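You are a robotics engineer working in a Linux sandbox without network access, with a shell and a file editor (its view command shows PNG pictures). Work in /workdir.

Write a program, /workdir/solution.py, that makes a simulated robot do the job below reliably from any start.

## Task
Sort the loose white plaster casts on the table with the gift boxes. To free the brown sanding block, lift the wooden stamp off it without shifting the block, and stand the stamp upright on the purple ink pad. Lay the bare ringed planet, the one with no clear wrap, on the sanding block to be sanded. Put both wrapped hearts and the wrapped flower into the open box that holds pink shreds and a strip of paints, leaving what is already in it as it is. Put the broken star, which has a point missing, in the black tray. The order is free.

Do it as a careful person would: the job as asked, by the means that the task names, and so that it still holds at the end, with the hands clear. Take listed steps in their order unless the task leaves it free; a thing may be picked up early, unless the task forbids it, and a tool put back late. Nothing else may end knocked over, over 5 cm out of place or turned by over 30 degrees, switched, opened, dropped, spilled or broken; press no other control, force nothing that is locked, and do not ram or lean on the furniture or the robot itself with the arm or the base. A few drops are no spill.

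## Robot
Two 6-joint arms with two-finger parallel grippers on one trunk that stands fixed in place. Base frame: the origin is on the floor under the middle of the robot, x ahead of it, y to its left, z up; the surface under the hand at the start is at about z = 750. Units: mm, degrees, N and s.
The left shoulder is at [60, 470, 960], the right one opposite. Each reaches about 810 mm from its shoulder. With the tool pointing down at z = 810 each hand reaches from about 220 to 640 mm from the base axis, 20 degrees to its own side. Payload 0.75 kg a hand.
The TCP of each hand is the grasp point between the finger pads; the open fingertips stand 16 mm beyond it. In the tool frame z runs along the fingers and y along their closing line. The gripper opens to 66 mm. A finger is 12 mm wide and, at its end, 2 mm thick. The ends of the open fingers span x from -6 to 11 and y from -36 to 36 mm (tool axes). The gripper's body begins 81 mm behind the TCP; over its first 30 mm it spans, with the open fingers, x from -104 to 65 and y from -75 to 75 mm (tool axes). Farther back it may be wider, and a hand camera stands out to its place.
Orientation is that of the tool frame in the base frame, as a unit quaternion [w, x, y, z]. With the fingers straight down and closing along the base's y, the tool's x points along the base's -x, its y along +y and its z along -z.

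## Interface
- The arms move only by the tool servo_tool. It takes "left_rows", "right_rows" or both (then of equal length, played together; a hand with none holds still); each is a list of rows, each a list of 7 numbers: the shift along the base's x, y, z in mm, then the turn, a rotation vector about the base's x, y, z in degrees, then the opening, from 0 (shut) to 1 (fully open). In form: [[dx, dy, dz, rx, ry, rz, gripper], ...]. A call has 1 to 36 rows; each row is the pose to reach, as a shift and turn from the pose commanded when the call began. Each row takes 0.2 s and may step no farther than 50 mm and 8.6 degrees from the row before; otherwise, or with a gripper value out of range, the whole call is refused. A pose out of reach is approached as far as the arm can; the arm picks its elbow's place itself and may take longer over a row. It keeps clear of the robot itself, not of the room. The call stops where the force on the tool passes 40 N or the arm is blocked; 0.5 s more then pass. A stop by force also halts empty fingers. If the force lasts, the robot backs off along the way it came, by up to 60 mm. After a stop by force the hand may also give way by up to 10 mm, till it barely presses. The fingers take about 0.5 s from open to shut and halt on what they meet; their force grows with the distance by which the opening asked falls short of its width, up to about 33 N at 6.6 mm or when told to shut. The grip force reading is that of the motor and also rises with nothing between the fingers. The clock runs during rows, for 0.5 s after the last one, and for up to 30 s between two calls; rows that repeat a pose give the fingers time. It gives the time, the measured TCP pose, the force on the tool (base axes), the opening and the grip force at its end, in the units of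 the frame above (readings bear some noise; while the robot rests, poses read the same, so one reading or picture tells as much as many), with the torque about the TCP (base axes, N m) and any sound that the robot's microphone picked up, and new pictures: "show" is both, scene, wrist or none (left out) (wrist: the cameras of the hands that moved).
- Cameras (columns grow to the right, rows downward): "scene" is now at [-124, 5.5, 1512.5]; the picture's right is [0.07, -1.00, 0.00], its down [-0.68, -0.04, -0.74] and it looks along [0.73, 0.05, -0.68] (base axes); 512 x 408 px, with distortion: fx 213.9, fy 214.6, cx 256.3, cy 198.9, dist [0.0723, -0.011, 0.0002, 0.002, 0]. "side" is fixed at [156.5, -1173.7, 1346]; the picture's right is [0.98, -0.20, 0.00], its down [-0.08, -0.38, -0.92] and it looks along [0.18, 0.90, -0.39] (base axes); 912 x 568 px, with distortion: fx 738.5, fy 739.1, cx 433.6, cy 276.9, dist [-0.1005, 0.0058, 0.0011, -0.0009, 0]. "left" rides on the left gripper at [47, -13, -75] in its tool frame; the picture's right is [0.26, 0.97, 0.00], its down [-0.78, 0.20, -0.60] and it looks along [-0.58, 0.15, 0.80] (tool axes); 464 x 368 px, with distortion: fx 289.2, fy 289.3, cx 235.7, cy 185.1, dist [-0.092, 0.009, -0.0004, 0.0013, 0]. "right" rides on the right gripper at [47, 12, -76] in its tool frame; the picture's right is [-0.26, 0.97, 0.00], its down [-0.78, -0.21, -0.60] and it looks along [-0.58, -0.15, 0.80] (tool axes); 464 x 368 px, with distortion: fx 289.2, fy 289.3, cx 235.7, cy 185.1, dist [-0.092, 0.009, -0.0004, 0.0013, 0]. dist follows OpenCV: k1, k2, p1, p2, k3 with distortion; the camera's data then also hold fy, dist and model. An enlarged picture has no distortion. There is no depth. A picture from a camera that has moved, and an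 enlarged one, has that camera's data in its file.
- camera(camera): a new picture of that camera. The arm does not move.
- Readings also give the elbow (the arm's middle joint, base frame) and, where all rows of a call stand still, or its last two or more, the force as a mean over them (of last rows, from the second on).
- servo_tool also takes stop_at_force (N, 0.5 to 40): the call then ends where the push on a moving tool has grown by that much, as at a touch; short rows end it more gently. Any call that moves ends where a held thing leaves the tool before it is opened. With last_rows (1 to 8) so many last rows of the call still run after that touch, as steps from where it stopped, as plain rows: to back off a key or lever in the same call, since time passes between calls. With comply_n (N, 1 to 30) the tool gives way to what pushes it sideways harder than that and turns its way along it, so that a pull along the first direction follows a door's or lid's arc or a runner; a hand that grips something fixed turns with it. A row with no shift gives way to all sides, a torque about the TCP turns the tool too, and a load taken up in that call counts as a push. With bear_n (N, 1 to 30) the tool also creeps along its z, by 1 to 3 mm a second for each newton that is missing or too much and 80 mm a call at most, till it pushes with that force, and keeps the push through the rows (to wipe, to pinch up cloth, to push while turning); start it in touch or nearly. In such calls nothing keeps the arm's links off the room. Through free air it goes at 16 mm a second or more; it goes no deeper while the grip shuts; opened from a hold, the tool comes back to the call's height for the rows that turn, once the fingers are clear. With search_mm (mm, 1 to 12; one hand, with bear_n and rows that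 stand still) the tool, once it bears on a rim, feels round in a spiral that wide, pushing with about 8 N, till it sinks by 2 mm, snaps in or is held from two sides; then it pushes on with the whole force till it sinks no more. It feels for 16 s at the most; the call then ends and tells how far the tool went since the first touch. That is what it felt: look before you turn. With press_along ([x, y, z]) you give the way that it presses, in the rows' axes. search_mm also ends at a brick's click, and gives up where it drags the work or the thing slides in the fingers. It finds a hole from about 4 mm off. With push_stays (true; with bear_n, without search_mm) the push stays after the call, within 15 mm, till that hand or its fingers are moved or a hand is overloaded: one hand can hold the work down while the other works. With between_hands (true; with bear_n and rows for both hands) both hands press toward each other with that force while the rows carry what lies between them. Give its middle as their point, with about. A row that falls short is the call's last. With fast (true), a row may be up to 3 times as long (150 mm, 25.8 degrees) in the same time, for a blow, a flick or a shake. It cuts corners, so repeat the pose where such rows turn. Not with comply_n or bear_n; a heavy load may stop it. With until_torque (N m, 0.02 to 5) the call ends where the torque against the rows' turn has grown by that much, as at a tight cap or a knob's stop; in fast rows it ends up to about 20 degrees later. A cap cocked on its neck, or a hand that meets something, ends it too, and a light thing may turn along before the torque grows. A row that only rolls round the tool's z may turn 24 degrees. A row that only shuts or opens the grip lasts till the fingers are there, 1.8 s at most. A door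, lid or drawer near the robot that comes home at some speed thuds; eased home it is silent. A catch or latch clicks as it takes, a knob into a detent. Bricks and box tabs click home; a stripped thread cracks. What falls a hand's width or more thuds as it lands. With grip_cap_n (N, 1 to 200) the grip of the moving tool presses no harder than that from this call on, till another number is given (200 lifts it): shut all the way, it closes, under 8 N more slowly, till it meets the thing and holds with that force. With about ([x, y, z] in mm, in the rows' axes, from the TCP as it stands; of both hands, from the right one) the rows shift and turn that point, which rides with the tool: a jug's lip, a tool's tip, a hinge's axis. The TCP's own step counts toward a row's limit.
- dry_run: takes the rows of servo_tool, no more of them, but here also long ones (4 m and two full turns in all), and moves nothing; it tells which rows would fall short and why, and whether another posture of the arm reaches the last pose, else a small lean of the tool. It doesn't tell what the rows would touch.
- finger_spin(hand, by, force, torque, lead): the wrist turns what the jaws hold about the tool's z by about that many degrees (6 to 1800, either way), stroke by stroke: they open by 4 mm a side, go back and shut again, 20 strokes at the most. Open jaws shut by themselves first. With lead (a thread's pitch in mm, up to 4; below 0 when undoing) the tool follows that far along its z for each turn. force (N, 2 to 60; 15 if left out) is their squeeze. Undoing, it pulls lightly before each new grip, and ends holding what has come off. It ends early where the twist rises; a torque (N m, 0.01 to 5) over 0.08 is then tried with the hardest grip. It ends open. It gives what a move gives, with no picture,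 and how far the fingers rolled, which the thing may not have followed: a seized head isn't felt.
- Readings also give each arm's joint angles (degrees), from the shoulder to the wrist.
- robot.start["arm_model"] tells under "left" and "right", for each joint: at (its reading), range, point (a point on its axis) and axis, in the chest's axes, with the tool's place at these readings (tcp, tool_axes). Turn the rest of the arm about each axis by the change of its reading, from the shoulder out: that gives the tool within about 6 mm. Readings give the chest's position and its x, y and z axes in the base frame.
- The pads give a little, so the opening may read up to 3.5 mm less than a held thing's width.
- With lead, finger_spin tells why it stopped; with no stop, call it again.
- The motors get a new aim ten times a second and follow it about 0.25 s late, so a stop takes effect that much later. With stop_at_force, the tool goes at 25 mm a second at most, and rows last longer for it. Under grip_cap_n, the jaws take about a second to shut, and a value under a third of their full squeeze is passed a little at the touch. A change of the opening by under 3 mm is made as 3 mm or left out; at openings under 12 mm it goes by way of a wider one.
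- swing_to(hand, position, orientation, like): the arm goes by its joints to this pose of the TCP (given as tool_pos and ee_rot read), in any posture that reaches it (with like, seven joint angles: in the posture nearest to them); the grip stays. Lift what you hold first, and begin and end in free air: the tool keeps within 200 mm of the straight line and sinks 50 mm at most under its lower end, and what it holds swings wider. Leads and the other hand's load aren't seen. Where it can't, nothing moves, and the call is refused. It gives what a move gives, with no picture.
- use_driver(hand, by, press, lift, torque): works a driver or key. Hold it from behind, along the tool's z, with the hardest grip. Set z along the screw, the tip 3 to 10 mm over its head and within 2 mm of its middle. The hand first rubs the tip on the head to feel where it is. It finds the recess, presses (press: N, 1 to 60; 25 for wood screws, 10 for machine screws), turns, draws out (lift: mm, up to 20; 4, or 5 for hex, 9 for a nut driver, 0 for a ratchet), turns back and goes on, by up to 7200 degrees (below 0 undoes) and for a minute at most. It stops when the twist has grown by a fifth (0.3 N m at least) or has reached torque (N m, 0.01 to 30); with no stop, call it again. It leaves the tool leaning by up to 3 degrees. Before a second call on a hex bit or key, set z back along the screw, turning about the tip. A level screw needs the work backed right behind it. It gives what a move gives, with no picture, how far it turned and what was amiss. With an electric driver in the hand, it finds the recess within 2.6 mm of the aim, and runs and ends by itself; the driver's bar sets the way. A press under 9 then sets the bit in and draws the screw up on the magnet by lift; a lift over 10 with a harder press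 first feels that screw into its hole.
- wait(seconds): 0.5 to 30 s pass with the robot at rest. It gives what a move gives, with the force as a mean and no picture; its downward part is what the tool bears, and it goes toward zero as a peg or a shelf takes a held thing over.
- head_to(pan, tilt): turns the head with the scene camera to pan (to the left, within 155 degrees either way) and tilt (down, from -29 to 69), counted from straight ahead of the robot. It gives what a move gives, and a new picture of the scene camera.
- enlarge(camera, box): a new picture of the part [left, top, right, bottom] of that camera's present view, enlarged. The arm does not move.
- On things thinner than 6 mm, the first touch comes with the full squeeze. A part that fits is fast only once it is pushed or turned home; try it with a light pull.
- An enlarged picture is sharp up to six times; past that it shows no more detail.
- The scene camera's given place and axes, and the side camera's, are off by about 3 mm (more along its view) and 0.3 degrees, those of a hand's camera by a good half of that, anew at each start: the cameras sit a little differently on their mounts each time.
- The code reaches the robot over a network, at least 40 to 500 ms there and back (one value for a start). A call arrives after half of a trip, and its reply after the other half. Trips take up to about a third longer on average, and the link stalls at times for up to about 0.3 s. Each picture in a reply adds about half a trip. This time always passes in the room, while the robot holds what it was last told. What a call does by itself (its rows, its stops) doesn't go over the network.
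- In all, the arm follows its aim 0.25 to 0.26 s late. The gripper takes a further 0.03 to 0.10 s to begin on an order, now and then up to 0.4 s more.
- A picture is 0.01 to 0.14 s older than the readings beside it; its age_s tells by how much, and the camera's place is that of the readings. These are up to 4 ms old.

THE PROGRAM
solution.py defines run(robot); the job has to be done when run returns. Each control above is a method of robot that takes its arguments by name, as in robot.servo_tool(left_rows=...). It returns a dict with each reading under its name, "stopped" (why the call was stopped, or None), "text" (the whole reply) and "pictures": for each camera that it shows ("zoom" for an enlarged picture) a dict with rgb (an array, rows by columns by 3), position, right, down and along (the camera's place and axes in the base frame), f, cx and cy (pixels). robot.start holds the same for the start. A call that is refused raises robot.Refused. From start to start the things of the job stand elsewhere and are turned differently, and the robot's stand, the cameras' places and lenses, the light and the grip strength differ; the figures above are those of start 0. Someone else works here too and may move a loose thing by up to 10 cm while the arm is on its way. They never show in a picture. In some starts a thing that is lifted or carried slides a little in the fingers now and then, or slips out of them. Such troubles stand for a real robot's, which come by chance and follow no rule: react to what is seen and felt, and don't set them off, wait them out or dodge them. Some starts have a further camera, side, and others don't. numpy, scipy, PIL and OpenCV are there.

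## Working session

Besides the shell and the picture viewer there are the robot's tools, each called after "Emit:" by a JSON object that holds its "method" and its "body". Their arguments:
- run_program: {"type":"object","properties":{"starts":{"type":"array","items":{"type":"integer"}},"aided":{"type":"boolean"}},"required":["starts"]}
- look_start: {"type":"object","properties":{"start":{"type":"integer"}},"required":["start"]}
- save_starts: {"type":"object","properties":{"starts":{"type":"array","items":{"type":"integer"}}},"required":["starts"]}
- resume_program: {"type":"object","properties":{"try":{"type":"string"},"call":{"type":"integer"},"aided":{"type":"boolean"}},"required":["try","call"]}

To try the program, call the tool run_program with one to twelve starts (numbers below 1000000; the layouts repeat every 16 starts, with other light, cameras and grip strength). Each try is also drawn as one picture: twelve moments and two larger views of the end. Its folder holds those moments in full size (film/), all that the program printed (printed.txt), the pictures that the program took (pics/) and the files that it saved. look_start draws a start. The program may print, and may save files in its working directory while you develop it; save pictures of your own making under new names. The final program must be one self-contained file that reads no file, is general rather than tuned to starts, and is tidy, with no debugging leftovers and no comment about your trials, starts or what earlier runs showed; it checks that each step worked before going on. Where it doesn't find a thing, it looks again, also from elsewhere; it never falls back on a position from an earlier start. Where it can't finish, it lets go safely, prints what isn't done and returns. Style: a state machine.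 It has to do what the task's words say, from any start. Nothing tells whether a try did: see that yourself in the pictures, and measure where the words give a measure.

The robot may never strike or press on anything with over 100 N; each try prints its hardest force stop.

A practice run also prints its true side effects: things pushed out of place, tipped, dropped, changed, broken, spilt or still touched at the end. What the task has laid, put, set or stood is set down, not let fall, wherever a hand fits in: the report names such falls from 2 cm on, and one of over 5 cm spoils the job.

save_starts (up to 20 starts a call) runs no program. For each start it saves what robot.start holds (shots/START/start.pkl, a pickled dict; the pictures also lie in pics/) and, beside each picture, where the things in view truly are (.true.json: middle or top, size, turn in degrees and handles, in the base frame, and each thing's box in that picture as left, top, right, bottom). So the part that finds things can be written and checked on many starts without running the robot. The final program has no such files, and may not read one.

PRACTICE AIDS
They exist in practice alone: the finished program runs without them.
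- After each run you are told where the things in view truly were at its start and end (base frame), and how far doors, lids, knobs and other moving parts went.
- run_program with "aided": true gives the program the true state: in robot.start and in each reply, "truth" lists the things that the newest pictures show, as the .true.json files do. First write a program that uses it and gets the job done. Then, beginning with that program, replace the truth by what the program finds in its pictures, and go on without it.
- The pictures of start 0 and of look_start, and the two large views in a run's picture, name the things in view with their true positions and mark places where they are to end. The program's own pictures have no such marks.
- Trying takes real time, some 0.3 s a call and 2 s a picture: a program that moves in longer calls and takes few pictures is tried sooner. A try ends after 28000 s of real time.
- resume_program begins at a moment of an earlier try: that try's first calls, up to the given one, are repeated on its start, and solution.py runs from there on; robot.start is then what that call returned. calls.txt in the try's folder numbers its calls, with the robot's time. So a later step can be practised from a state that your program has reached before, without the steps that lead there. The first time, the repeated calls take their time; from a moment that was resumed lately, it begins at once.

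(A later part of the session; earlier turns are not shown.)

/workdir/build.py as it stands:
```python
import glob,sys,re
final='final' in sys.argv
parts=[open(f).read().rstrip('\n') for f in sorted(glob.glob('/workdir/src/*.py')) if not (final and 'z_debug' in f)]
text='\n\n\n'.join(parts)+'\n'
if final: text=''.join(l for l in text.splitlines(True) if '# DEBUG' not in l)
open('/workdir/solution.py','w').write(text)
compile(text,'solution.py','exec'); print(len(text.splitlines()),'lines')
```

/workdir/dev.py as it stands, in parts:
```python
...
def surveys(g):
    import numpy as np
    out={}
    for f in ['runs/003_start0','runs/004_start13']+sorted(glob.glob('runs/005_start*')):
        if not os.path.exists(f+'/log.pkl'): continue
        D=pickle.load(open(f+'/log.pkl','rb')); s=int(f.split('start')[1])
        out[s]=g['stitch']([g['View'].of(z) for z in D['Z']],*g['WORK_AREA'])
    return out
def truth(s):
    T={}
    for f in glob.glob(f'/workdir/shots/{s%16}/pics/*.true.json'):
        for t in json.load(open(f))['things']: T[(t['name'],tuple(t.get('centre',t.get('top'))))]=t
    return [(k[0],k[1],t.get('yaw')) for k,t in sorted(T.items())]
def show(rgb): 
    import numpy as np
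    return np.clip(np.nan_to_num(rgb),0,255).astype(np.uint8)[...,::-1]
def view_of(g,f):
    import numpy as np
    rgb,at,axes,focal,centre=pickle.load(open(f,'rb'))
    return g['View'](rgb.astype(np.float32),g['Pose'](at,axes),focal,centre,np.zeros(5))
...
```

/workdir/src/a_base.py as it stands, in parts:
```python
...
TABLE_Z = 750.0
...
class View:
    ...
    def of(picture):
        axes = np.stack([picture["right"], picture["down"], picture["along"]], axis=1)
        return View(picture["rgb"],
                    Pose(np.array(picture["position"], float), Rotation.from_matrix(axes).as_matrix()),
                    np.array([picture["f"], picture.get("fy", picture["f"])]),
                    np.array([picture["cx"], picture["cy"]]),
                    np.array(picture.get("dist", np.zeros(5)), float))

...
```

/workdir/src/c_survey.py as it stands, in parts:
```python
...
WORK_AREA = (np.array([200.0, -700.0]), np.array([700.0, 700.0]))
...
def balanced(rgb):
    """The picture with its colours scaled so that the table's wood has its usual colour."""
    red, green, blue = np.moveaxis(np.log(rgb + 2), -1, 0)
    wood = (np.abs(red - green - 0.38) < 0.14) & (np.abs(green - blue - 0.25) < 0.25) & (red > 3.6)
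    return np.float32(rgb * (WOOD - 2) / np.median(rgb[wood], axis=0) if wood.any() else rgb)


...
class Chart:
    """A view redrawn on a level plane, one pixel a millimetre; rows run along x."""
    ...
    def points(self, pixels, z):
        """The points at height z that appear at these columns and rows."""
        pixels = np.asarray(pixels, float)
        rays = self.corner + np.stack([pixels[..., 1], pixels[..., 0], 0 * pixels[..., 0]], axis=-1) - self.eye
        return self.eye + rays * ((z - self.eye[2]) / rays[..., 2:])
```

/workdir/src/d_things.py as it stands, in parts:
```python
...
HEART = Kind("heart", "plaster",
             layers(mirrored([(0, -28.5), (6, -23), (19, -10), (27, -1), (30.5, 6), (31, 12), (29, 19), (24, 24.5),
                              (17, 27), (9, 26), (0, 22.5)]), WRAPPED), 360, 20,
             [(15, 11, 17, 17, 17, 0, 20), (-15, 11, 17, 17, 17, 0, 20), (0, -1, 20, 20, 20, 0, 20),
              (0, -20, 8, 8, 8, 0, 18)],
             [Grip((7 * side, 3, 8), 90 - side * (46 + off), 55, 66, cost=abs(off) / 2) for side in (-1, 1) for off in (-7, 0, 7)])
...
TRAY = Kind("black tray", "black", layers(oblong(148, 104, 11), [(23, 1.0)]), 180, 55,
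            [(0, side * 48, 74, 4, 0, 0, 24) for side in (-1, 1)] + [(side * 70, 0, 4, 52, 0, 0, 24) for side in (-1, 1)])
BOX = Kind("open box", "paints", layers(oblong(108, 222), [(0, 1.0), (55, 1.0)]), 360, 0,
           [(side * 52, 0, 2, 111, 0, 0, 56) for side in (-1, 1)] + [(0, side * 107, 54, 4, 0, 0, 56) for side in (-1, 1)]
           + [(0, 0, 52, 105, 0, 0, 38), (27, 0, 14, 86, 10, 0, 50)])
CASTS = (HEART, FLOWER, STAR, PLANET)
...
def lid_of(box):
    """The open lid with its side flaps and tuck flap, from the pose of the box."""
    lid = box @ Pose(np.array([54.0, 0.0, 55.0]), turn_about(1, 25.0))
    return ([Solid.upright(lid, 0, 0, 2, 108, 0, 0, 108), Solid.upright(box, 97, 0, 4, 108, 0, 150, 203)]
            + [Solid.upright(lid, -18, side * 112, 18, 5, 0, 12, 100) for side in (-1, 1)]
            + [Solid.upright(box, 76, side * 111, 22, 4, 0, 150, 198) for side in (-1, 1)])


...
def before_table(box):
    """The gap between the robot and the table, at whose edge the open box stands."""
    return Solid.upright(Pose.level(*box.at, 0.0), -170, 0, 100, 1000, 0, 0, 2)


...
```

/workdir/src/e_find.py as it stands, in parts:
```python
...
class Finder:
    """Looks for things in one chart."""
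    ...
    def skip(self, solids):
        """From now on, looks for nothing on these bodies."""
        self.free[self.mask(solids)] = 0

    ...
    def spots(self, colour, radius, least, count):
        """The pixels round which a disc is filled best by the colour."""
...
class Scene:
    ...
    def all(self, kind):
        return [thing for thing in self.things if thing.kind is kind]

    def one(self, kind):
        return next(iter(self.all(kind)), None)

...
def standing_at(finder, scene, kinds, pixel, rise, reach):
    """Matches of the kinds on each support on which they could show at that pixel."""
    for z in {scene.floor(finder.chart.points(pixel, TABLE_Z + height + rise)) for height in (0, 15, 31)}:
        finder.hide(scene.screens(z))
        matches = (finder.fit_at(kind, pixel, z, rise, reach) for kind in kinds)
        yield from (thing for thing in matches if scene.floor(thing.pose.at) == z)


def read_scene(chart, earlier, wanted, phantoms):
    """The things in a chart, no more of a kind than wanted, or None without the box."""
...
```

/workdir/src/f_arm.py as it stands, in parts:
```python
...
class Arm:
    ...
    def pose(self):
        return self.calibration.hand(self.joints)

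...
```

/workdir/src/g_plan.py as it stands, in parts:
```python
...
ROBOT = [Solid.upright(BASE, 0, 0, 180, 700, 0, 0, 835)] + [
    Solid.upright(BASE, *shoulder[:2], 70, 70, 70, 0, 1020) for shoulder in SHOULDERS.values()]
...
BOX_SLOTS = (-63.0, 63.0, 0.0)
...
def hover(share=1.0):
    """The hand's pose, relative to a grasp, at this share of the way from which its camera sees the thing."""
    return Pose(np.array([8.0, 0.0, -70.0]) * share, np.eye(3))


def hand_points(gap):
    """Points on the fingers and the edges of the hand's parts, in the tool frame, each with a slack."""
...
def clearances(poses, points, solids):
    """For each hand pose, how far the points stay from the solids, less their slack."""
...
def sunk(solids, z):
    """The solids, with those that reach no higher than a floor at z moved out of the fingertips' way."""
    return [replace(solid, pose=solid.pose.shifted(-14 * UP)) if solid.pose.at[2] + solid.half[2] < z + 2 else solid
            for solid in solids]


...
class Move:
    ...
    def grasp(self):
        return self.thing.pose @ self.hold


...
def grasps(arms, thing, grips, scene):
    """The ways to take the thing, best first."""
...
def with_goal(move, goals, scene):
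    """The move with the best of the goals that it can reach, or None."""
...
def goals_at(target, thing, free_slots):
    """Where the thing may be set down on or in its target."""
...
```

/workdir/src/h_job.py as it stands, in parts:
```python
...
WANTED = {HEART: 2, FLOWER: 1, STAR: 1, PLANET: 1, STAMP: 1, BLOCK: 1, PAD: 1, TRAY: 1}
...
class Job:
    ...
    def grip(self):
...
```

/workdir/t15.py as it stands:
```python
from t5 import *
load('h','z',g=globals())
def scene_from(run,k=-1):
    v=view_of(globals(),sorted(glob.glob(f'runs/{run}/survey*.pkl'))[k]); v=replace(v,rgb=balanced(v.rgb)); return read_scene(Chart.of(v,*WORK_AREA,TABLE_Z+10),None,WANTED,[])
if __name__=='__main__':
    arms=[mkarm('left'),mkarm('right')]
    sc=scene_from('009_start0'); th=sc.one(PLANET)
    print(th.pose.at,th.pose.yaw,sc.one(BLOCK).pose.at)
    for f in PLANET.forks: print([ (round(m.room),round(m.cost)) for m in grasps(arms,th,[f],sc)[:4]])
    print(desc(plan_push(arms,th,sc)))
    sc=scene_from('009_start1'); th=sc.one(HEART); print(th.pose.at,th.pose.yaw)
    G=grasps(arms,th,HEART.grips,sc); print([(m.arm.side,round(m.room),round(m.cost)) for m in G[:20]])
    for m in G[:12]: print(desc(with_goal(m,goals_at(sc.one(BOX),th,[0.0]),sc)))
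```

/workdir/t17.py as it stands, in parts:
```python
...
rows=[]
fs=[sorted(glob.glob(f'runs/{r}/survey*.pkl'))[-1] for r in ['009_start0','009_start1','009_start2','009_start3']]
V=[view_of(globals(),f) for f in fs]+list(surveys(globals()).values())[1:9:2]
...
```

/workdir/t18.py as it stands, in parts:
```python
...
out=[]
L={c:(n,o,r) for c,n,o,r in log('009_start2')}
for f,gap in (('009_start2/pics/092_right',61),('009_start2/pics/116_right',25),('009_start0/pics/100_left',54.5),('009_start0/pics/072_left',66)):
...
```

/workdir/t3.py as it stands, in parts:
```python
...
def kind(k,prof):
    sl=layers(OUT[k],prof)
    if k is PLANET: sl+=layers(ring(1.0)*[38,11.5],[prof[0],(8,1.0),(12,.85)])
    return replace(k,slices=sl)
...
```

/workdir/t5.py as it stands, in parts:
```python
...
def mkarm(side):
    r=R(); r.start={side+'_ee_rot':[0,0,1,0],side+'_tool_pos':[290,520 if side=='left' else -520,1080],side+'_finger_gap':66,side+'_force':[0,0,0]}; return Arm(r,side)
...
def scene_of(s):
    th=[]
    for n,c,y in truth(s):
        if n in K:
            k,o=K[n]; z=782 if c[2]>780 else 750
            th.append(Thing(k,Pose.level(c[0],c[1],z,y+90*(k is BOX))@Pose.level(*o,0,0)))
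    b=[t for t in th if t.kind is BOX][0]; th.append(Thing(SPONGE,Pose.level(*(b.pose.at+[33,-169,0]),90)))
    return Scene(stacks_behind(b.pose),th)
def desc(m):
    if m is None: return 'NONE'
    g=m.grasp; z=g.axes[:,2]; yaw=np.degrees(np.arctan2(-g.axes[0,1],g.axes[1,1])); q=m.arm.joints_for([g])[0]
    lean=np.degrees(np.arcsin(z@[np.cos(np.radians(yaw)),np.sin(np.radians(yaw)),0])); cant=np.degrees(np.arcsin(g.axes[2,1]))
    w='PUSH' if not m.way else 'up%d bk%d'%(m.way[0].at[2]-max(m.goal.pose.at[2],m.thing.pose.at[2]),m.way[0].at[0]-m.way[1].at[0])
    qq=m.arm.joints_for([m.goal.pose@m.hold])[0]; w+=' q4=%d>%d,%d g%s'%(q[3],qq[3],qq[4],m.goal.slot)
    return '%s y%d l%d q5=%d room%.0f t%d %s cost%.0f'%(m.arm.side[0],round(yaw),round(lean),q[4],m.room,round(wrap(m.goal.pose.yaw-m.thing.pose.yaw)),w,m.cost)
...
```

```bash
cd /workdir; cat > t20.py <<'E'
from t15 import *
arms=[mkarm('left'),mkarm('right')]
for s in map(int,sys.argv[1:]):
  sc=scene_of(s); th=[h for h in sc.all(HEART) if h.pose.at[2]>760][0]; print(th.pose.at-sc.one(BOX).pose.at,th.pose.yaw)
  names=['stack']*4+[t.kind.name for t in sc.things if t is not th for s in t.solids()]+['lid']*6+['robot']*3
  solids=sunk(sc.solids(without=th)+ROBOT,782)
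  G=grasps(arms,th,HEART.grips,sc)
  for m in G[:10]:
    poses=[m.grasp@hover(s) for s in (0,.3,.6,1)]
    r=[clearances(poses,hand_points(66),[s]).min() for s in solids]; i=np.argmin(r)
    print(m.grip.across,round(m.cost),names[i],i,round(r[i]),desc(with_goal(m,goals_at(sc.one(BOX),th,BOX_SLOTS),sc)))
E
python3 t20.py 8 0
```

```text
[  34.5 -170.    32. ] -90.0
44 5 lid 32 8 r y44 l24 q5=35 room8 t0 up24 bk24 q4=-1>-7,48 g-63.0 cost37
37 6 stack 1 13 r y-143 l-16 q5=48 room13 t10 up24 bk12 q4=-3>-2,63 g-63.0 cost38
37 8 lid 32 11 r y37 l24 q5=35 room11 t10 up24 bk24 q4=-7>-5,47 g-63.0 cost36
51 8 stack 1 8 NONE
51 9 sponge 27 17 r y51 l28 q5=28 room17 t10 up24 bk24 q4=6>4,39 g-63.0 cost41
37 9 sponge 27 17 r y-143 l-28 q5=28 room17 t10 up24 bk24 q4=-10>-7,39 g-63.0 cost38
44 12 sponge 27 17 r y44 l36 q5=14 room17 t10 up24 bk24 q4=-5>-2,24 g-63.0 cost47
37 14 sponge 27 17 r y37 l36 q5=16 room17 t20 up24 bk24 q4=-23>2,24 g-63.0 cost49
51 16 sponge 27 17 r y-129 l-36 q5=14 room17 t10 up24 bk24 q4=15>9,23 g-63.0 cost52
37 19 sponge 27 17 r y-143 l-40 q5=10 room17 t10 up24 bk24 q4=-44>-22,18 g-63.0 cost63
[  34.5 -170.    32. ] -90.0
44 3 stack 1 11 l y-136 l-20 q5=71 room11 t-10 up24 bk24 q4=20>32,38 g63.0 cost26
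44 4 stack 1 11 NONE
44 5 lid 32 16 l y44 l28 q5=76 room16 t-10 up24 bk24 q4=27>44,42 g63.0 cost31
44 5 lid 32 16 r y44 l28 q5=34 room16 t10 up24 bk24 q4=-15>-9,52 g-63.0 cost37
44 6 sponge 27 17 l y-136 l-32 q5=78 room17 t-20 up24 bk24 q4=30>55,39 g63.0 cost34
37 6 stack 1 13 l y-143 l-16 q5=66 room13 t-10 up24 bk24 q4=17>27,34 g63.0 cost29
37 7 stack 1 13 NONE
44 7 sponge 27 17 r y-136 l-32 q5=27 room17 t10 up24 bk24 q4=-21>-12,42 g-63.0 cost37
37 7 lid 32 11 l y37 l24 q5=69 room11 t-10 up24 bk24 q4=25>41,36 g63.0 cost29
37 8 lid 32 11 NONE
```

```bash
cd /workdir; sed -i "s/z=782 if c\[2\]>780 else 750/z=(781 if k is STAMP else 782) if c[2]>780 else 750/" t5.py; cat > t21.py <<'E'
from t15 import *
fs=[sorted(glob.glob(f'runs/{r}/survey*.pkl'))[k] for r in ['009_start0','009_start1','009_start2','009_start3'] for k in (0,-1)]
V=[view_of(globals(),f) for f in fs]+list(surveys(globals()).values())
for v in V:
    v=replace(v,rgb=balanced(v.rgb)); sc=read_scene(Chart.of(v,*WORK_AREA,TABLE_Z+10),None,WANTED,[]); b=sc.one(BOX).pose.at
    t=sc.one(TRAY)
    print(len(sc.things),' '.join('%s%.2f'%(t.kind.name.split()[-1][:3],t.score) for t in sc.things),'| tray',t and (t.pose.at-b)[:2],t and round(t.pose.yaw))
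E
python3 t21.py
```

```text
11 box1.00 blo0.91 pad0.84 spo0.79 tra0.92 sta0.63 sta0.79 hea0.75 flo0.70 hea0.67 pla0.62 | tray [ 167.  -513.6] 63
8 box1.00 blo0.97 pad0.73 spo0.97 tra0.94 sta0.75 pla0.62 sta0.57 | tray [ 174. -516.] 63
11 box1.00 blo0.85 pad0.77 spo0.79 tra0.89 sta0.50 flo0.81 sta0.78 hea0.76 hea0.69 pla0.69 | tray [ 148.4 -495.7] 90
9 box1.00 blo0.86 pad0.72 spo0.77 tra0.91 sta0.66 sta0.72 pla0.72 hea0.69 | tray [ 148.8 -495.8] 90
11 box1.00 blo0.86 pad0.86 spo0.79 tra0.93 sta0.56 sta0.81 flo0.75 hea0.74 hea0.66 pla0.65 | tray [ 165.5 -504.3] 86
9 box1.00 blo0.94 pad0.67 spo0.97 tra0.95 sta0.72 hea0.73 sta0.71 pla0.66 | tray [ 169.5 -501.9] 86
11 box1.00 blo0.79 pad0.82 spo0.78 tra0.82 sta0.53 sta0.86 hea0.75 flo0.75 pla0.72 hea0.63 | tray [ 173.5 -500.3] -16
10 box1.00 blo0.79 pad0.82 spo0.78 tra0.81 sta0.58 flo0.74 pla0.71 hea0.65 sta0.62 | tray [ 173.2 -499.5] -15
11 box1.00 blo0.91 pad0.83 spo0.79 tra0.85 sta0.69 sta0.77 hea0.75 flo0.70 hea0.68 pla0.62 | tray [ 167.9 -513.8] 63
11 box1.00 blo0.77 pad0.80 spo0.74 tra0.92 sta0.61 flo0.80 hea0.73 sta0.73 hea0.70 pla0.66 | tray [ 147.  -494.3] 89
11 box1.00 blo0.90 pad0.89 spo0.78 tra0.69 sta0.67 sta0.83 hea0.73 flo0.72 hea0.66 pla0.64 | tray [ 169.4 -515.7] 65
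11 box1.00 blo0.78 pad0.92 spo0.75 tra0.72 sta0.58 sta0.78 flo0.73 hea0.69 pla0.68 hea0.65 | tray [ 148.3 -499.7] 90
11 box1.00 blo0.89 pad0.89 spo0.79 tra0.74 sta0.60 sta0.82 hea0.75 flo0.74 pla0.66 hea0.65 | tray [ 170.1 -507.2] 87
11 box1.00 blo0.77 pad0.96 spo0.74 tra0.73 sta0.59 sta0.87 hea0.77 pla0.72 flo0.71 hea0.67 | tray [ 178.8 -504.4] -15
11 box1.00 blo0.77 pad0.93 spo0.77 tra0.74 sta0.56 sta0.79 hea0.74 pla0.70 flo0.68 hea0.64 | tray [ 146.4 -500.5] 89
10 box1.00 blo0.77 pad0.80 spo0.80 tra0.84 sta0.59 sta0.85 flo0.79 pla0.66 hea0.64 | tray [ 185.5 -506.8] 90
11 box1.00 blo0.80 pad0.78 spo0.77 tra0.95 sta0.61 flo0.73 hea0.73 pla0.70 hea0.69 sta0.67 | tray [ 147.4 -494.6] 90
```

```bash
cd /workdir; cat > t22.py <<'E'
from t15 import *
v=surveys(globals())[21]; v=replace(v,rgb=balanced(v.rgb)); ch=Chart.of(v,*WORK_AREA,TABLE_Z+10)
sc=read_scene(ch,None,WANTED,[]); b=sc.one(BOX); print(b.pose.at,[x for x in truth(21) if 'heart' in x[0]])
F=Finder(ch); F.skip(b.solids()+[before_table(b.pose)]); F.skip(sc.stacks+lid_of(b.pose)[:1])
for px in F.spots('plaster',20,0.4,22):
    p=ch.points(px,760)
    if p[1]>b.pose.at[1]+100: print(p,[(t.kind.name,round(t.score,2),t.pose.at) for t in standing_at(F,sc,CASTS,px,10,12)])
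r,c=(b.pose.at[:2]+[0,190]-ch.corner[:2]).astype(int); w=np.s_[r-80:r+80,c-130:c+130]
g=lambda a:np.repeat(np.clip(a[w]*255,0,255)[...,None],3,2).astype(np.uint8)
cv2.imwrite('v/a.png',cv2.resize(np.hstack([show(ch.rgb[w]),g(F.shares['plaster']*(0.5+0.5*F.free))])[::-1,::-1],None,fx=2.5,fy=2.5))
E
python3 t22.py
```

```text
Traceback (most recent call last):
  File "/workdir/t22.py", line 2, in <module>
    v=surveys(globals())[21]; v=replace(v,rgb=balanced(v.rgb)); ch=Chart.of(v,*WORK_AREA,TABLE_Z+10)
      ~~~~~~~~~~~~~~~~~~^^^^
KeyError: 21
```

View /workdir/v/a.png

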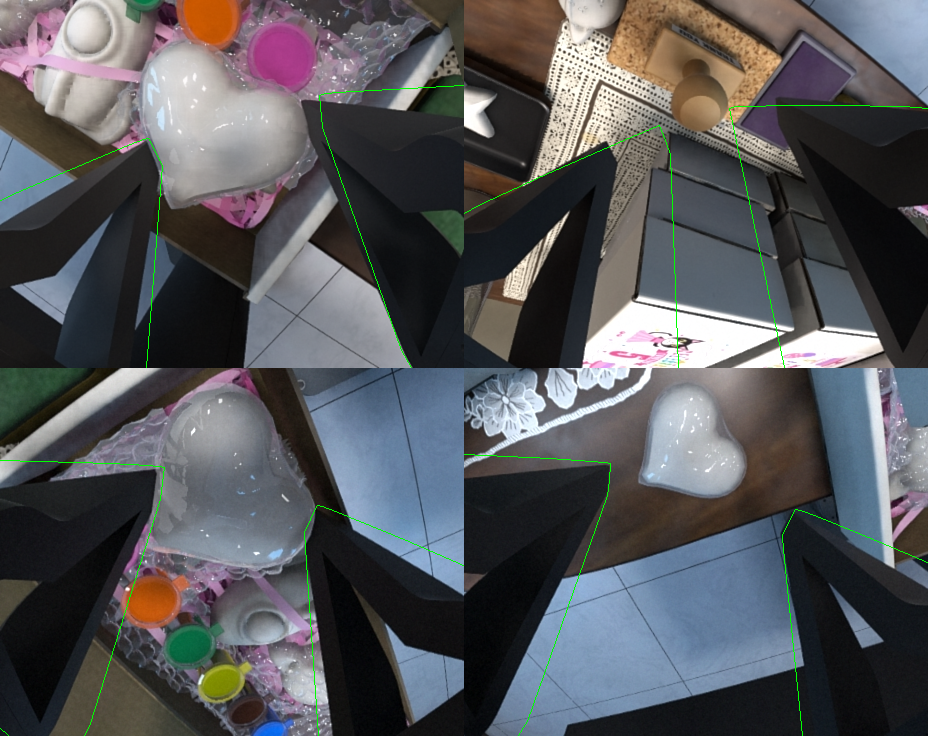

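```bash
cd /workdir; sed -i 's/\[21\]/[22]/; s/truth(21)/truth(22)/' t22.py; python3 t22.py
```

```text
[277.9 181.6 750. ] [('wrapped plaster heart', (270.0, 340.0, 760.0), 93.0), ('wrapped plaster heart', (313.0, 10.0, 793.0), -90.0)]
[295. 546. 760.] [('heart', 0.58, array([296., 553., 750.])), ('flower', 0.79, array([296. , 547.5, 750. ])), ('broken star', 0.33, array([292.5, 551. , 750. ])), ('planet', 0.45, array([288.1, 548. , 750. ]))]
[271. 342. 760.] [('heart', 0.49, array([265.5, 341.5, 750. ])), ('flower', 0.38, array([256. , 342.5, 750. ])), ('broken star', 0.36, array([266. , 338.5, 750. ])), ('planet', 0.42, array([257.6, 345.5, 750. ]))]
[355. 444. 760.] [('heart', 0.29, array([346.5, 433. , 750. ])), ('flower', 0.19, array([343.5, 440. , 750. ])), ('broken star', 0.28, array([357. , 436.5, 750. ])), ('planet', 0.33, array([360.9, 447.5, 750. ]))]
[353. 396. 760.] [('heart', 0.35, array([345., 386., 750.])), ('flower', 0.3, array([362., 394., 750.])), ('broken star', 0.28, array([347. , 400.5, 750. ])), ('planet', 0.29, array([357.9, 400.5, 750. ]))]Traceback (most recent call last):
  File "/workdir/t22.py", line 10, in <module>
    cv2.imwrite('v/a.png',cv2.resize(np.hstack([show(ch.rgb[w]),g(F.shares['plaster']*(0.5+0.5*F.free))])[::-1,::-1],None,fx=2.5,fy=2.5))
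                          ~~~~~~~~~~^^^^^^^^^^^^^^^^^^^^^^^^^^^^^^^^^^^^^^^^^^^^^^^^^^^^^^^^^^^^^^^^^^^^^^^^^^^^^^^^^^^^^^^^^^^^^^^^^^^^
cv2.error: OpenCV(4.12.0) /io/opencv/modules/imgproc/src/resize.cpp:4208: error: (-215:Assertion failed) !ssize.empty() in function 'resize'
```

View /workdir/v/a.png

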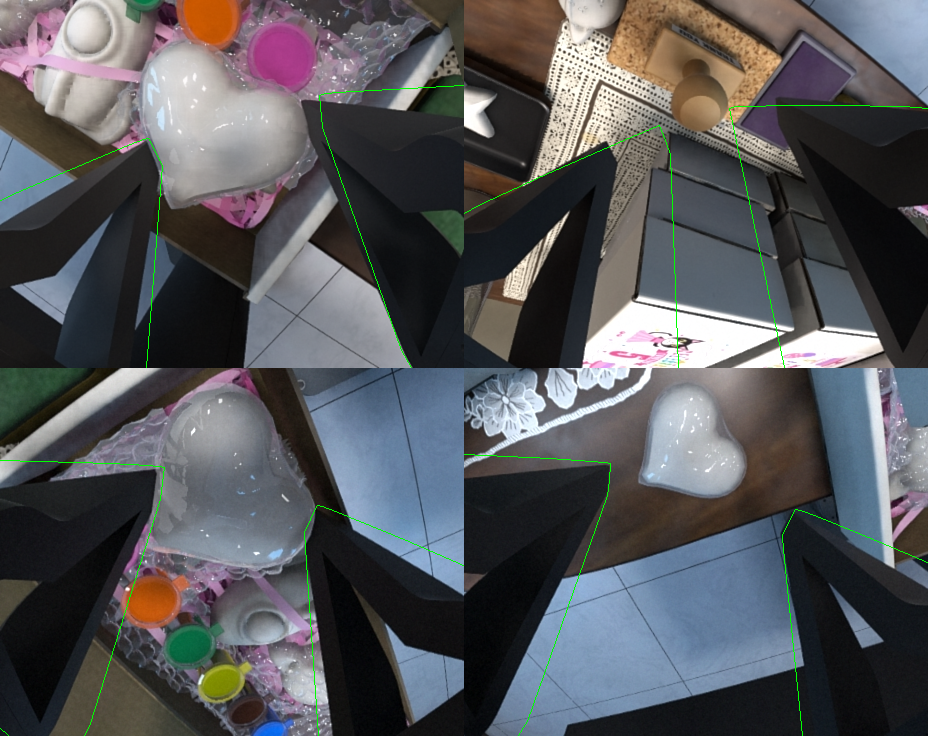

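```bash
cd /workdir; sed -i 's/w=np.s_\[r-80:r+80/w=np.s_[max(r-80,0):r+80/' t22.py; python3 t22.py >/dev/null && echo ok
```

```text
ok
```

View /workdir/v/a.png

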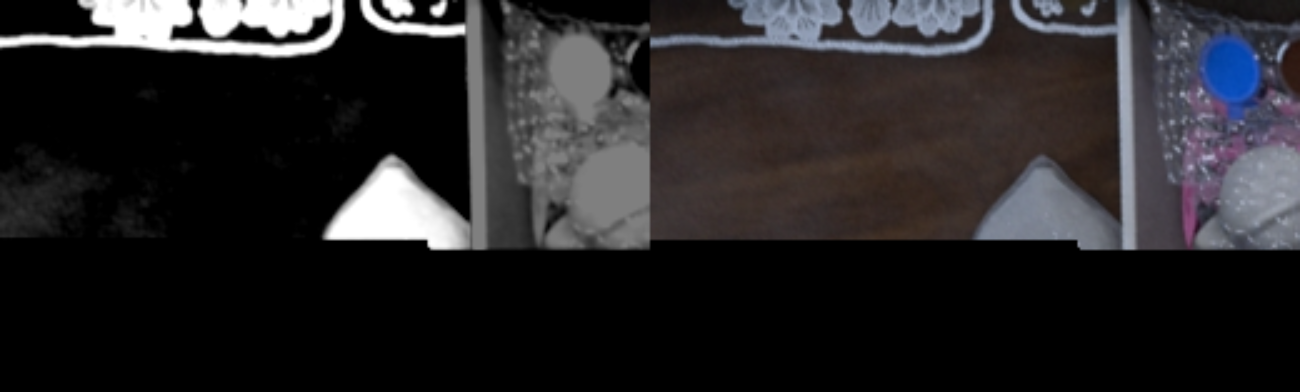

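```bash
cd /workdir; python3 build.py
```

```text
1566 lines
```

Emit:
{"method": "run_program", "body": {"starts": [4,5,6,7], "aided": true}}

```text
start 4: the program ran to its end; ended at 463 s after 221 calls; force stops 0; side effects: none; picture: runs/010_start4/film.png
truly, at the start (base frame, mm): stamp middle [414.0, -270.0, 820.0], turned -90.0 degrees; ink pad middle [410.0, -176.0, 757.0], turned 0.0 degrees; wrapped plaster heart middle [393.0, 303.0, 760.0], turned 176.0 degrees; sample box top [382.0, 79.0, 753.0], turned -88.0 degrees; wrapped plaster flower middle [416.0, 399.0, 760.0], turned -38.0 degrees; wrapped plaster heart middle [413.0, -90.0, 793.0], turned -90.0 degrees; plaster planet middle [415.0, -350.0, 761.0], turned 0.0 degrees; sanding block middle [415.0, -270.0, 766.0], turned -90.0 degrees; broken plaster star middle [409.0, -442.0, 759.0], turned 160.0 degrees; black tray top [530.0, -420.0, 754.0], turned -89.0 degrees; sample box tuck flap middle [476.0, 82.0, 928.0], turned to 59.0 degrees (shut 0.0, open 90.0); sample box lid middle [456.0, 81.0, 855.0], turned to 115.0 degrees (shut 0.0, open 150.0); green paint pot lid middle [409.0, 66.0, 797.0], turned to -0.0 degrees (shut 0.0, open 160.0); paper shred middle [349.0, 117.0, 781.0], its own corners [[329.0, 184.0, 799.0], [372.0, 52.0, 775.0], [375.0, 55.0, 774.0], [334.0, 184.0, 799.0]], 100% lying open; orange paint pot lid middle [409.0, 38.0, 797.0], turned to -0.0 degrees (shut 0.0, open 160.0); yellow paint pot lid middle [408.0, 95.0, 797.0], turned to -0.0 degrees (shut 0.0, open 160.0)
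truly, at the end (base frame, mm): stamp middle [409.0, -180.0, 803.0], turned -175.0 degrees; ink pad middle [410.0, -176.0, 757.0], turned 0.0 degrees; wrapped plaster heart middle [357.0, 14.0, 805.0], turned 57.0 degrees; sample box top [382.0, 79.0, 753.0], turned -88.0 degrees; wrapped plaster flower middle [349.0, 140.0, 795.0], turned -57.0 degrees; wrapped plaster heart middle [436.0, -76.0, 793.0], turned -62.0 degrees; plaster planet middle [410.0, -268.0, 790.0], turned -51.0 degrees; sanding block middle [411.0, -270.0, 766.0], turned -92.0 degrees; broken plaster star middle [533.0, -414.0, 764.0], turned 159.0 degrees; black tray top [530.0, -420.0, 754.0], turned -89.0 degrees; gift box lid middle [573.0, 485.0, 965.0], turned to -0.0 degrees (shut 0.0, open 150.0); gift box middle [573.0, 501.0, 948.0], turned -1.0 degrees; gift box lid middle [592.0, 402.0, 965.0], turned to -0.0 degrees (shut 0.0, open 150.0); gift box lid middle [592.0, 498.0, 909.0], turned to -0.0 degrees (shut 0.0, open 150.0); gift box middle [592.0, 386.0, 948.0], turned 180.0 degrees; gift box middle [592.0, 514.0, 892.0], turned 1.0 degrees
truly, parts that move: sample box tuck flap turns from 0 (shut) to 90 (open) degrees: 59 at the start, 59 to 59 on the way, 59 at the end; sample box lid turns from 0 (shut) to 150 (open) degrees: 115 at the start, 115 to 115.1 on the way, 115.1 at the end; green paint pot lid turns from 0 (shut) to 160 (open) degrees: -0 at the start, -0 to -0 on the way, -0 at the end; orange paint pot lid turns from 0 (shut) to 160 (open) degrees: -0 at the start, -0 to -0 on the way, -0 at the end; yellow paint pot lid turns from 0 (shut) to 160 (open) degrees: -0 at the start, -0 to -0 on the way, -0 at the end; gift box lid turns from 0 (shut) to 150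 (open) degrees: -0 at the start, -0 to -0 on the way, -0 at the end; gift box lid turns from 0 (shut) to 150 (open) degrees: -0 at the start, -0 to -0 on the way, -0 at the end; gift box lid turns from 0 (shut) to 150 (open) degrees: -0 at the start, -0 to -0 on the way, -0 at the end
Trouble in 'grip': the fingers missed the heart
Trouble in 'carry': the right arm was stopped: stopped in row 12 (right hand): the held thing left the tool; the commanded pose is now the measured one
Trouble in 'check_target': the sanding block isn't where it was
Trouble in 'check_target': the open box isn't where it was
Not done: the heart isn't at the open box.
finish: boxed {63.0: 'flower', -63.0: 'heart'} troubles 4

start 5: the program ran to its end; ended at 595 s after 283 calls; force stops 0; side effects: none; picture: runs/010_start5/film.png
truly, at the start (base frame, mm): stamp middle [314.0, -270.0, 820.0], turned -90.0 degrees; ink pad middle [310.0, -176.0, 757.0], turned 0.0 degrees; wrapped plaster heart middle [312.0, 248.0, 760.0], turned -1.0 degrees; sample box top [282.0, 79.0, 753.0], turned -88.0 degrees; wrapped plaster flower middle [286.0, 375.0, 760.0], turned 16.0 degrees; wrapped plaster heart middle [313.0, -90.0, 793.0], turned -90.0 degrees; plaster planet middle [315.0, -350.0, 761.0], turned 0.0 degrees; sanding block middle [315.0, -270.0, 766.0], turned -90.0 degrees; broken plaster star middle [281.0, -476.0, 759.0], turned 32.0 degrees; black tray top [430.0, -420.0, 754.0], turned -89.0 degrees; sample box tuck flap middle [376.0, 82.0, 928.0], turned to 59.0 degrees (shut 0.0, open 90.0); sample box lid middle [356.0, 81.0, 855.0], turned to 115.0 degrees (shut 0.0, open 150.0); gift box middle [503.0, 28.0, 948.0], turned -180.0 degrees;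 gift box lid middle [503.0, 44.0, 965.0], turned to -0.0 degrees (shut 0.0, open 150.0); gift box lid middle [506.0, 21.0, 909.0], turned to -0.0 degrees (shut 0.0, open 150.0); pink paint pot lid middle [310.0, 9.0, 797.0], turned to -0.0 degrees (shut 0.0, open 160.0)
truly, at the end (base frame, mm): stamp middle [309.0, -172.0, 803.0], turned -29.0 degrees; ink pad middle [310.0, -176.0, 757.0], turned 0.0 degrees; wrapped plaster heart middle [268.0, 12.0, 800.0], turned -77.0 degrees; sample box top [282.0, 79.0, 753.0], turned -88.0 degrees; wrapped plaster flower middle [265.0, 145.0, 799.0], turned -47.0 degrees; wrapped plaster heart middle [332.0, -88.0, 793.0], turned -64.0 degrees; plaster planet middle [308.0, -267.0, 790.0], turned -79.0 degrees; sanding block middle [310.0, -269.0, 766.0], turned -94.0 degrees; broken plaster star middle [430.0, -421.0, 764.0], turned 25.0 degrees; black tray top [430.0, -420.0, 754.0], turned -89.0 degrees; gift box lid middle [473.0, 485.0, 965.0], turned to -0.0 degrees (shut 0.0, open 150.0); gift box middle [473.0, 501.0, 948.0], turned -1.0 degrees; gift box lid middle [492.0, 402.0, 965.0], turned to -0.0 degrees (shut 0.0, open 150.0); gift box lid middle [492.0, 498.0, 909.0], turned to -0.0 degrees (shut 0.0, open 150.0); gift box middle [492.0, 386.0, 948.0], turned 180.0 degrees; gift box middle [492.0, 514.0, 892.0], turned 1.0 degrees
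truly, parts that move: sample box tuck flap turns from 0 (shut) to 90 (open) degrees: 59 at the start, 59 to 59 on the way, 59 at the end; sample box lid turns from 0 (shut) to 150 (open) degrees: 115 at the start, 115 to 115 on the way, 115 at the end; gift box lid turns from 0 (shut) to 150 (open) degrees: -0 at the start, -0 to -0 on the way, -0 at the end; gift box lid turns from 0 (shut) to 150 (open) degrees: -0 at the start, -0 to -0 on the way, -0 at the end; pink paint pot lid turns from 0 (shut) to 160 (open) degrees: -0 at the start, -0 to -0 on the way, -0 at the end; gift box lid turns from 0 (shut) to 150 (open) degrees: -0 at the start, -0 to -0 on the way, -0 at the end; gift box lid turns from 0 (shut) to 150 (open) degrees: -0 at the start, -0 to -0 on the way, -0 at the end; gift box lid turns from 0 (shut) to 150 (open) degrees: -0 at the start, -0 to -0 on the way, -0 at the end
Trouble in 'grip': the fingers missed the heart
Trouble in 'carry': the right arm was stopped: stopped in row 4 (right hand): the held thing left the tool; the commanded pose is now the measured one
Trouble in 'carry': the right arm was stopped: stopped in row 4 (right hand): the held thing left the tool; the commanded pose is now the measured one
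Trouble in 'carry': the right arm was stopped: stopped in row 3 (right hand): the held thing left the tool; the commanded pose is now the measured one
Trouble in 'carry': the right arm was stopped: stopped in row 3 (right hand): the held thing left the tool; the commanded pose is now the measured one
Trouble in 'carry': the right arm was stopped: stopped in row 5 (right hand): the held thing left the tool; the commanded pose is now the measured one
Trouble in 'check_target': the open box isn't where it was
Trouble in 'carry': the left arm was stopped: stopped in row 8 (left hand): the held thing left the tool; the commanded pose is now the measured one
Not done: the heart isn't at the open box.
finish: boxed {63.0: 'flower', -63.0: 'heart'} troubles 8

start 6: the program ran to its end; ended at 99 s after 67 calls; force stops 0; side effects: none; picture: runs/010_start6/film.png
truly, at the start (base frame, mm): stamp middle [314.0, -170.0, 820.0], turned -90.0 degrees; ink pad middle [310.0, -76.0, 757.0], turned 0.0 degrees; wrapped plaster heart middle [270.0, 340.0, 760.0], turned 93.0 degrees; sample box top [282.0, 179.0, 753.0], turned -88.0 degrees; wrapped plaster flower middle [298.0, 546.0, 760.0], turned 88.0 degrees; wrapped plaster heart middle [313.0, 10.0, 793.0], turned -90.0 degrees; plaster planet middle [315.0, -250.0, 761.0], turned 0.0 degrees; sanding block middle [315.0, -170.0, 766.0], turned -90.0 degrees; broken plaster star middle [294.0, -348.0, 759.0], turned 143.0 degrees; black tray top [469.0, -330.0, 754.0], turned 91.0 degrees; sample box tuck flap middle [376.0, 182.0, 928.0], turned to 59.0 degrees (shut 0.0, open 90.0); gift box lid middle [496.0, -134.0, 909.0], turned to -0.0 degrees (shut 0.0, open 150.0); gift box middle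 [497.0, -118.0, 892.0], turned -2.0 degrees; gift box lid middle [503.0, 144.0, 965.0], turned to -0.0 degrees (shut 0.0, open 150.0); gift box lid middle [512.0, 231.0, 965.0], turned to -0.0 degrees (shut 0.0, open 150.0); sample box lid middle [356.0, 181.0, 855.0], turned to 115.0 degrees (shut 0.0, open 150.0)
truly, at the end (base frame, mm): stamp middle [311.0, -75.0, 803.0], turned -8.0 degrees; ink pad middle [310.0, -76.0, 757.0], turned 0.0 degrees; wrapped plaster heart middle [270.0, 340.0, 760.0], turned 93.0 degrees; sample box top [282.0, 179.0, 753.0], turned -88.0 degrees; wrapped plaster flower middle [298.0, 546.0, 760.0], turned 88.0 degrees; wrapped plaster heart middle [313.0, 10.0, 793.0], turned -90.0 degrees; plaster planet middle [315.0, -251.0, 761.0], turned 0.0 degrees; sanding block middle [313.0, -173.0, 766.0], turned -90.0 degrees; broken plaster star middle [294.0, -348.0, 759.0], turned 143.0 degrees; black tray top [469.0, -330.0, 754.0], turned 91.0 degrees; sponge middle [315.0, 10.0, 767.0]; card offcut middle [373.0, 21.0, 752.0], turned -91.0 degrees; gift box middle [487.0, 15.0, 892.0], turned -178.0 degrees; gift box lid middle [486.0, 31.0, 909.0], turned to -0.0 degrees (shut 0.0, open 150.0); wrapped plaster star middle [277.0, 120.0, 779.0], turned -52.0 degrees; gift box lid middle [493.0, 13.0, 853.0], turned to -0.0 degrees (shut 0.0, open 150.0)
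truly, parts that move: sample box tuck flap turns from 0 (shut) to 90 (open) degrees: 59 at the start, 59 to 59 on the way, 59 at the end; gift box lid turns from 0 (shut) to 150 (open) degrees: -0 at the start, -0 to -0 on the way, -0 at the end; gift box lid turns from 0 (shut) to 150 (open) degrees: -0 at the start, -0 to -0 on the way, -0 at the end; gift box lid turns from 0 (shut) to 150 (open) degrees: -0 at the start, -0 to -0 on the way, -0 at the end; sample box lid turns from 0 (shut) to 150 (open) degrees: 115 at the start, 115 to 115 on the way, 115 at the end; gift box lid turns from 0 (shut) to 150 (open) degrees: -0 at the start, -0 to -0 on the way, -0 at the end; gift box lid turns from 0 (shut) to 150 (open) degrees: -0 at the start, -0 to -0 on the way, -0 at the end; gift box lid turns from 0 (shut) to 150 (open) degrees: -0 at the start, -0 to -0 on the way, -0 at the end
Trouble in 'aim': the heart isn't where it was
Trouble in 'clear': row 1 steps farther than a row can; nothing moved
Trouble in 'clear': row 1 steps farther than a row can; nothing moved
Trouble in 'clear': row 1 steps farther than a row can; nothing moved
Trouble in 'clear': row 1 steps farther than a row can; nothing moved
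Trouble in 'clear': row 1 steps farther than a row can; nothing moved
Trouble in 'clear': row 1 steps farther than a row can; nothing moved
Trouble in 'clear': row 1 steps farther than a row can; nothing moved
Trouble in 'clear': row 1 steps farther than a row can; nothing moved
Trouble in 'clear': row 1 steps farther than a row can; nothing moved
Trouble in 'clear': row 1 steps farther than a row can; nothing moved
Trouble in 'clear': row 1 steps farther than a row can; nothing moved
Trouble in 'clear': row 1 steps farther than a row can; nothing moved
Trouble in 'clear': row 1 steps farther than a row can; nothing moved
Trouble in 'clear': row 1 steps farther than a row can; nothing moved
Trouble in 'clear': row 1 steps farther than a row can; nothing moved
Trouble in 'clear': row 1 steps farther than a row can; nothing moved
Trouble in 'clear': row 1 steps farther than a row can; nothing moved
Not done: the heart isn't at the open box.
Not done: the broken star isn't at the black tray.
Not done: the planet isn't at the sanding block.
Not done: the flower isn't at the open box.
Not done: the heart isn't at the open box.
finish: boxed {} troubles 18

start 7: the program ran to its end; ended at 175 s after 93 calls; force stops 1, the hardest at 40 N; side effects: sample planet is still touched; sample box is still touched; picture: runs/010_start7/film.png
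truly, at the start (base frame, mm): stamp middle [414.0, -270.0, 820.0], turned -90.0 degrees; ink pad middle [410.0, -176.0, 757.0], turned 0.0 degrees; wrapped plaster heart middle [413.0, 240.0, 760.0], turned -90.0 degrees; sample box top [382.0, 79.0, 753.0], turned -88.0 degrees; wrapped plaster flower middle [410.0, 312.0, 760.0], turned 4.0 degrees; wrapped plaster heart middle [413.0, -90.0, 793.0], turned -90.0 degrees; plaster planet middle [415.0, -350.0, 761.0], turned 0.0 degrees; sanding block middle [415.0, -270.0, 766.0], turned -90.0 degrees; broken plaster star middle [394.0, -459.0, 759.0], turned 93.0 degrees; black tray top [530.0, -420.0, 754.0], turned -89.0 degrees; sample box tuck flap middle [476.0, 82.0, 928.0], turned to 59.0 degrees (shut 0.0, open 90.0); sample box lid middle [456.0, 81.0, 855.0], turned to 115.0 degrees (shut 0.0, open 150.0); green paint pot lid middle [409.0, 66.0, 797.0], turned to -0.0 degrees (shut 0.0, open 160.0); yellow paint pot lid middle [408.0, 95.0, 797.0], turned to -0.0 degrees (shut 0.0, open 160.0); orange paint pot lid middle [409.0, 38.0, 797.0], turned to -0.0 degrees (shut 0.0, open 160.0); brown paint pot lid middle [407.0, 123.0, 797.0], turned to -0.0 degrees (shut 0.0, open 160.0)
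truly, at the end (base frame, mm): stamp middle [414.0, -270.0, 820.0], turned -90.0 degrees; ink pad middle [410.0, -176.0, 757.0], turned 0.0 degrees; wrapped plaster heart middle [413.0, 240.0, 760.0], turned -90.0 degrees; wrapped plaster flower middle [410.0, 312.0, 760.0], turned 4.0 degrees; wrapped plaster heart middle [354.0, 154.0, 797.0], turned -115.0 degrees; plaster planet middle [415.0, -350.0, 761.0], turned 0.0 degrees; sanding block middle [415.0, -270.0, 766.0], turned -90.0 degrees; broken plaster star middle [394.0, -459.0, 759.0], turned 93.0 degrees; black tray top [530.0, -420.0, 754.0], turned -89.0 degrees; wrapped plaster planet middle [367.0, 144.0, 779.0], turned -62.0 degrees; paper shred middle [348.0, 118.0, 781.0], its own corners [[328.0, 185.0, 798.0], [369.0, 54.0, 773.0], [373.0, 57.0, 772.0], [333.0, 185.0, 799.0]], 100% lying open; blue paint pot lid middle [405.0, 155.0, 796.0], turned to -0.0 degrees (shut 0.0, open 160.0); brown paint pot lid middle [405.0, 126.0, 796.0], turned to -0.0 degrees (shut 0.0, open 160.0); yellow paint pot lid middle [405.0, 97.0, 796.0], turned to -0.0 degrees (shut 0.0, open 160.0); plaster rocket middle [368.0, 79.0, 781.0], turned -88.0 degrees; sample box middle [382.0, 80.0, 778.0], turned -88.0 degrees
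truly, parts that move: sample box tuck flap turns from 0 (shut) to 90 (open) degrees: 59 at the start, 59 to 59 on the way, 59 at the end; sample box lid turns from 0 (shut) to 150 (open) degrees: 115 at the start, 115 to 115 on the way, 115 at the end; green paint pot lid turns from 0 (shut) to 160 (open) degrees: -0 at the start, -0 to -0 on the way, -0 at the end; yellow paint pot lid turns from 0 (shut) to 160 (open) degrees: -0 at the start, -0 to -0 on the way, -0 at the end; orange paint pot lid turns from 0 (shut) to 160 (open) degrees: -0 at the start, -0 to -0 on the way, -0 at the end; brown paint pot lid turns from 0 (shut) to 160 (open) degrees: -0 at the start, -0 to -0 on the way, -0 at the end; gift box lid turns from 0 (shut) to 150 (open) degrees: -0 at the start, -0 to -0 on the way, -0 at the end; gift box lid turns from 0 (shut) to 150 (open) degrees: -0 at the start, -0 to -0 on the way, -0 at the end
Trouble in 'carry': the right arm was stopped: stopped in row 5 (right hand): the held thing left the tool; the commanded pose is now the measured one
Trouble in 'check_target': the open box isn't where it was
Trouble in 'set_down': the right arm was stopped: stopped in row 4 (right hand): the force on the tool passed its limit at 40 N (the readings are from after the stop); the commanded pose is now the measured one
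Trouble in 'carry': row 1 steps farther than a row can; nothing moved
Trouble in 'withdraw': row 1 steps farther than a row can; nothing moved
Trouble in 'clear': row 1 steps farther than a row can; nothing moved
Trouble in 'clear': row 1 steps farther than a row can; nothing moved
Trouble in 'clear': row 1 steps farther than a row can; nothing moved
Trouble in 'clear': row 1 steps farther than a row can; nothing moved
Trouble in 'clear': row 1 steps farther than a row can; nothing moved
Trouble in 'clear': row 1 steps farther than a row can; nothing moved
Trouble in 'clear': row 1 steps farther than a row can; nothing moved
Trouble in 'clear': row 1 steps farther than a row can; nothing moved
Trouble in 'clear': row 1 steps farther than a row can; nothing moved
Trouble in 'clear': row 1 steps farther than a row can; nothing moved
Trouble in 'clear': row 1 steps farther than a row can; nothing moved
Trouble in 'clear': row 1 steps farther than a row can; nothing moved
Trouble in 'clear': row 1 steps farther than a row can; nothing moved
Not done: the stamp isn't at the ink pad.
Not done: the broken star isn't at the black tray.
Not done: the planet isn't at the sanding block.
Not done: the flower isn't at the open box.
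Not done: the heart isn't at the open box.
Not done: the heart isn't at the open box.
finish: boxed {} troubles 18
```

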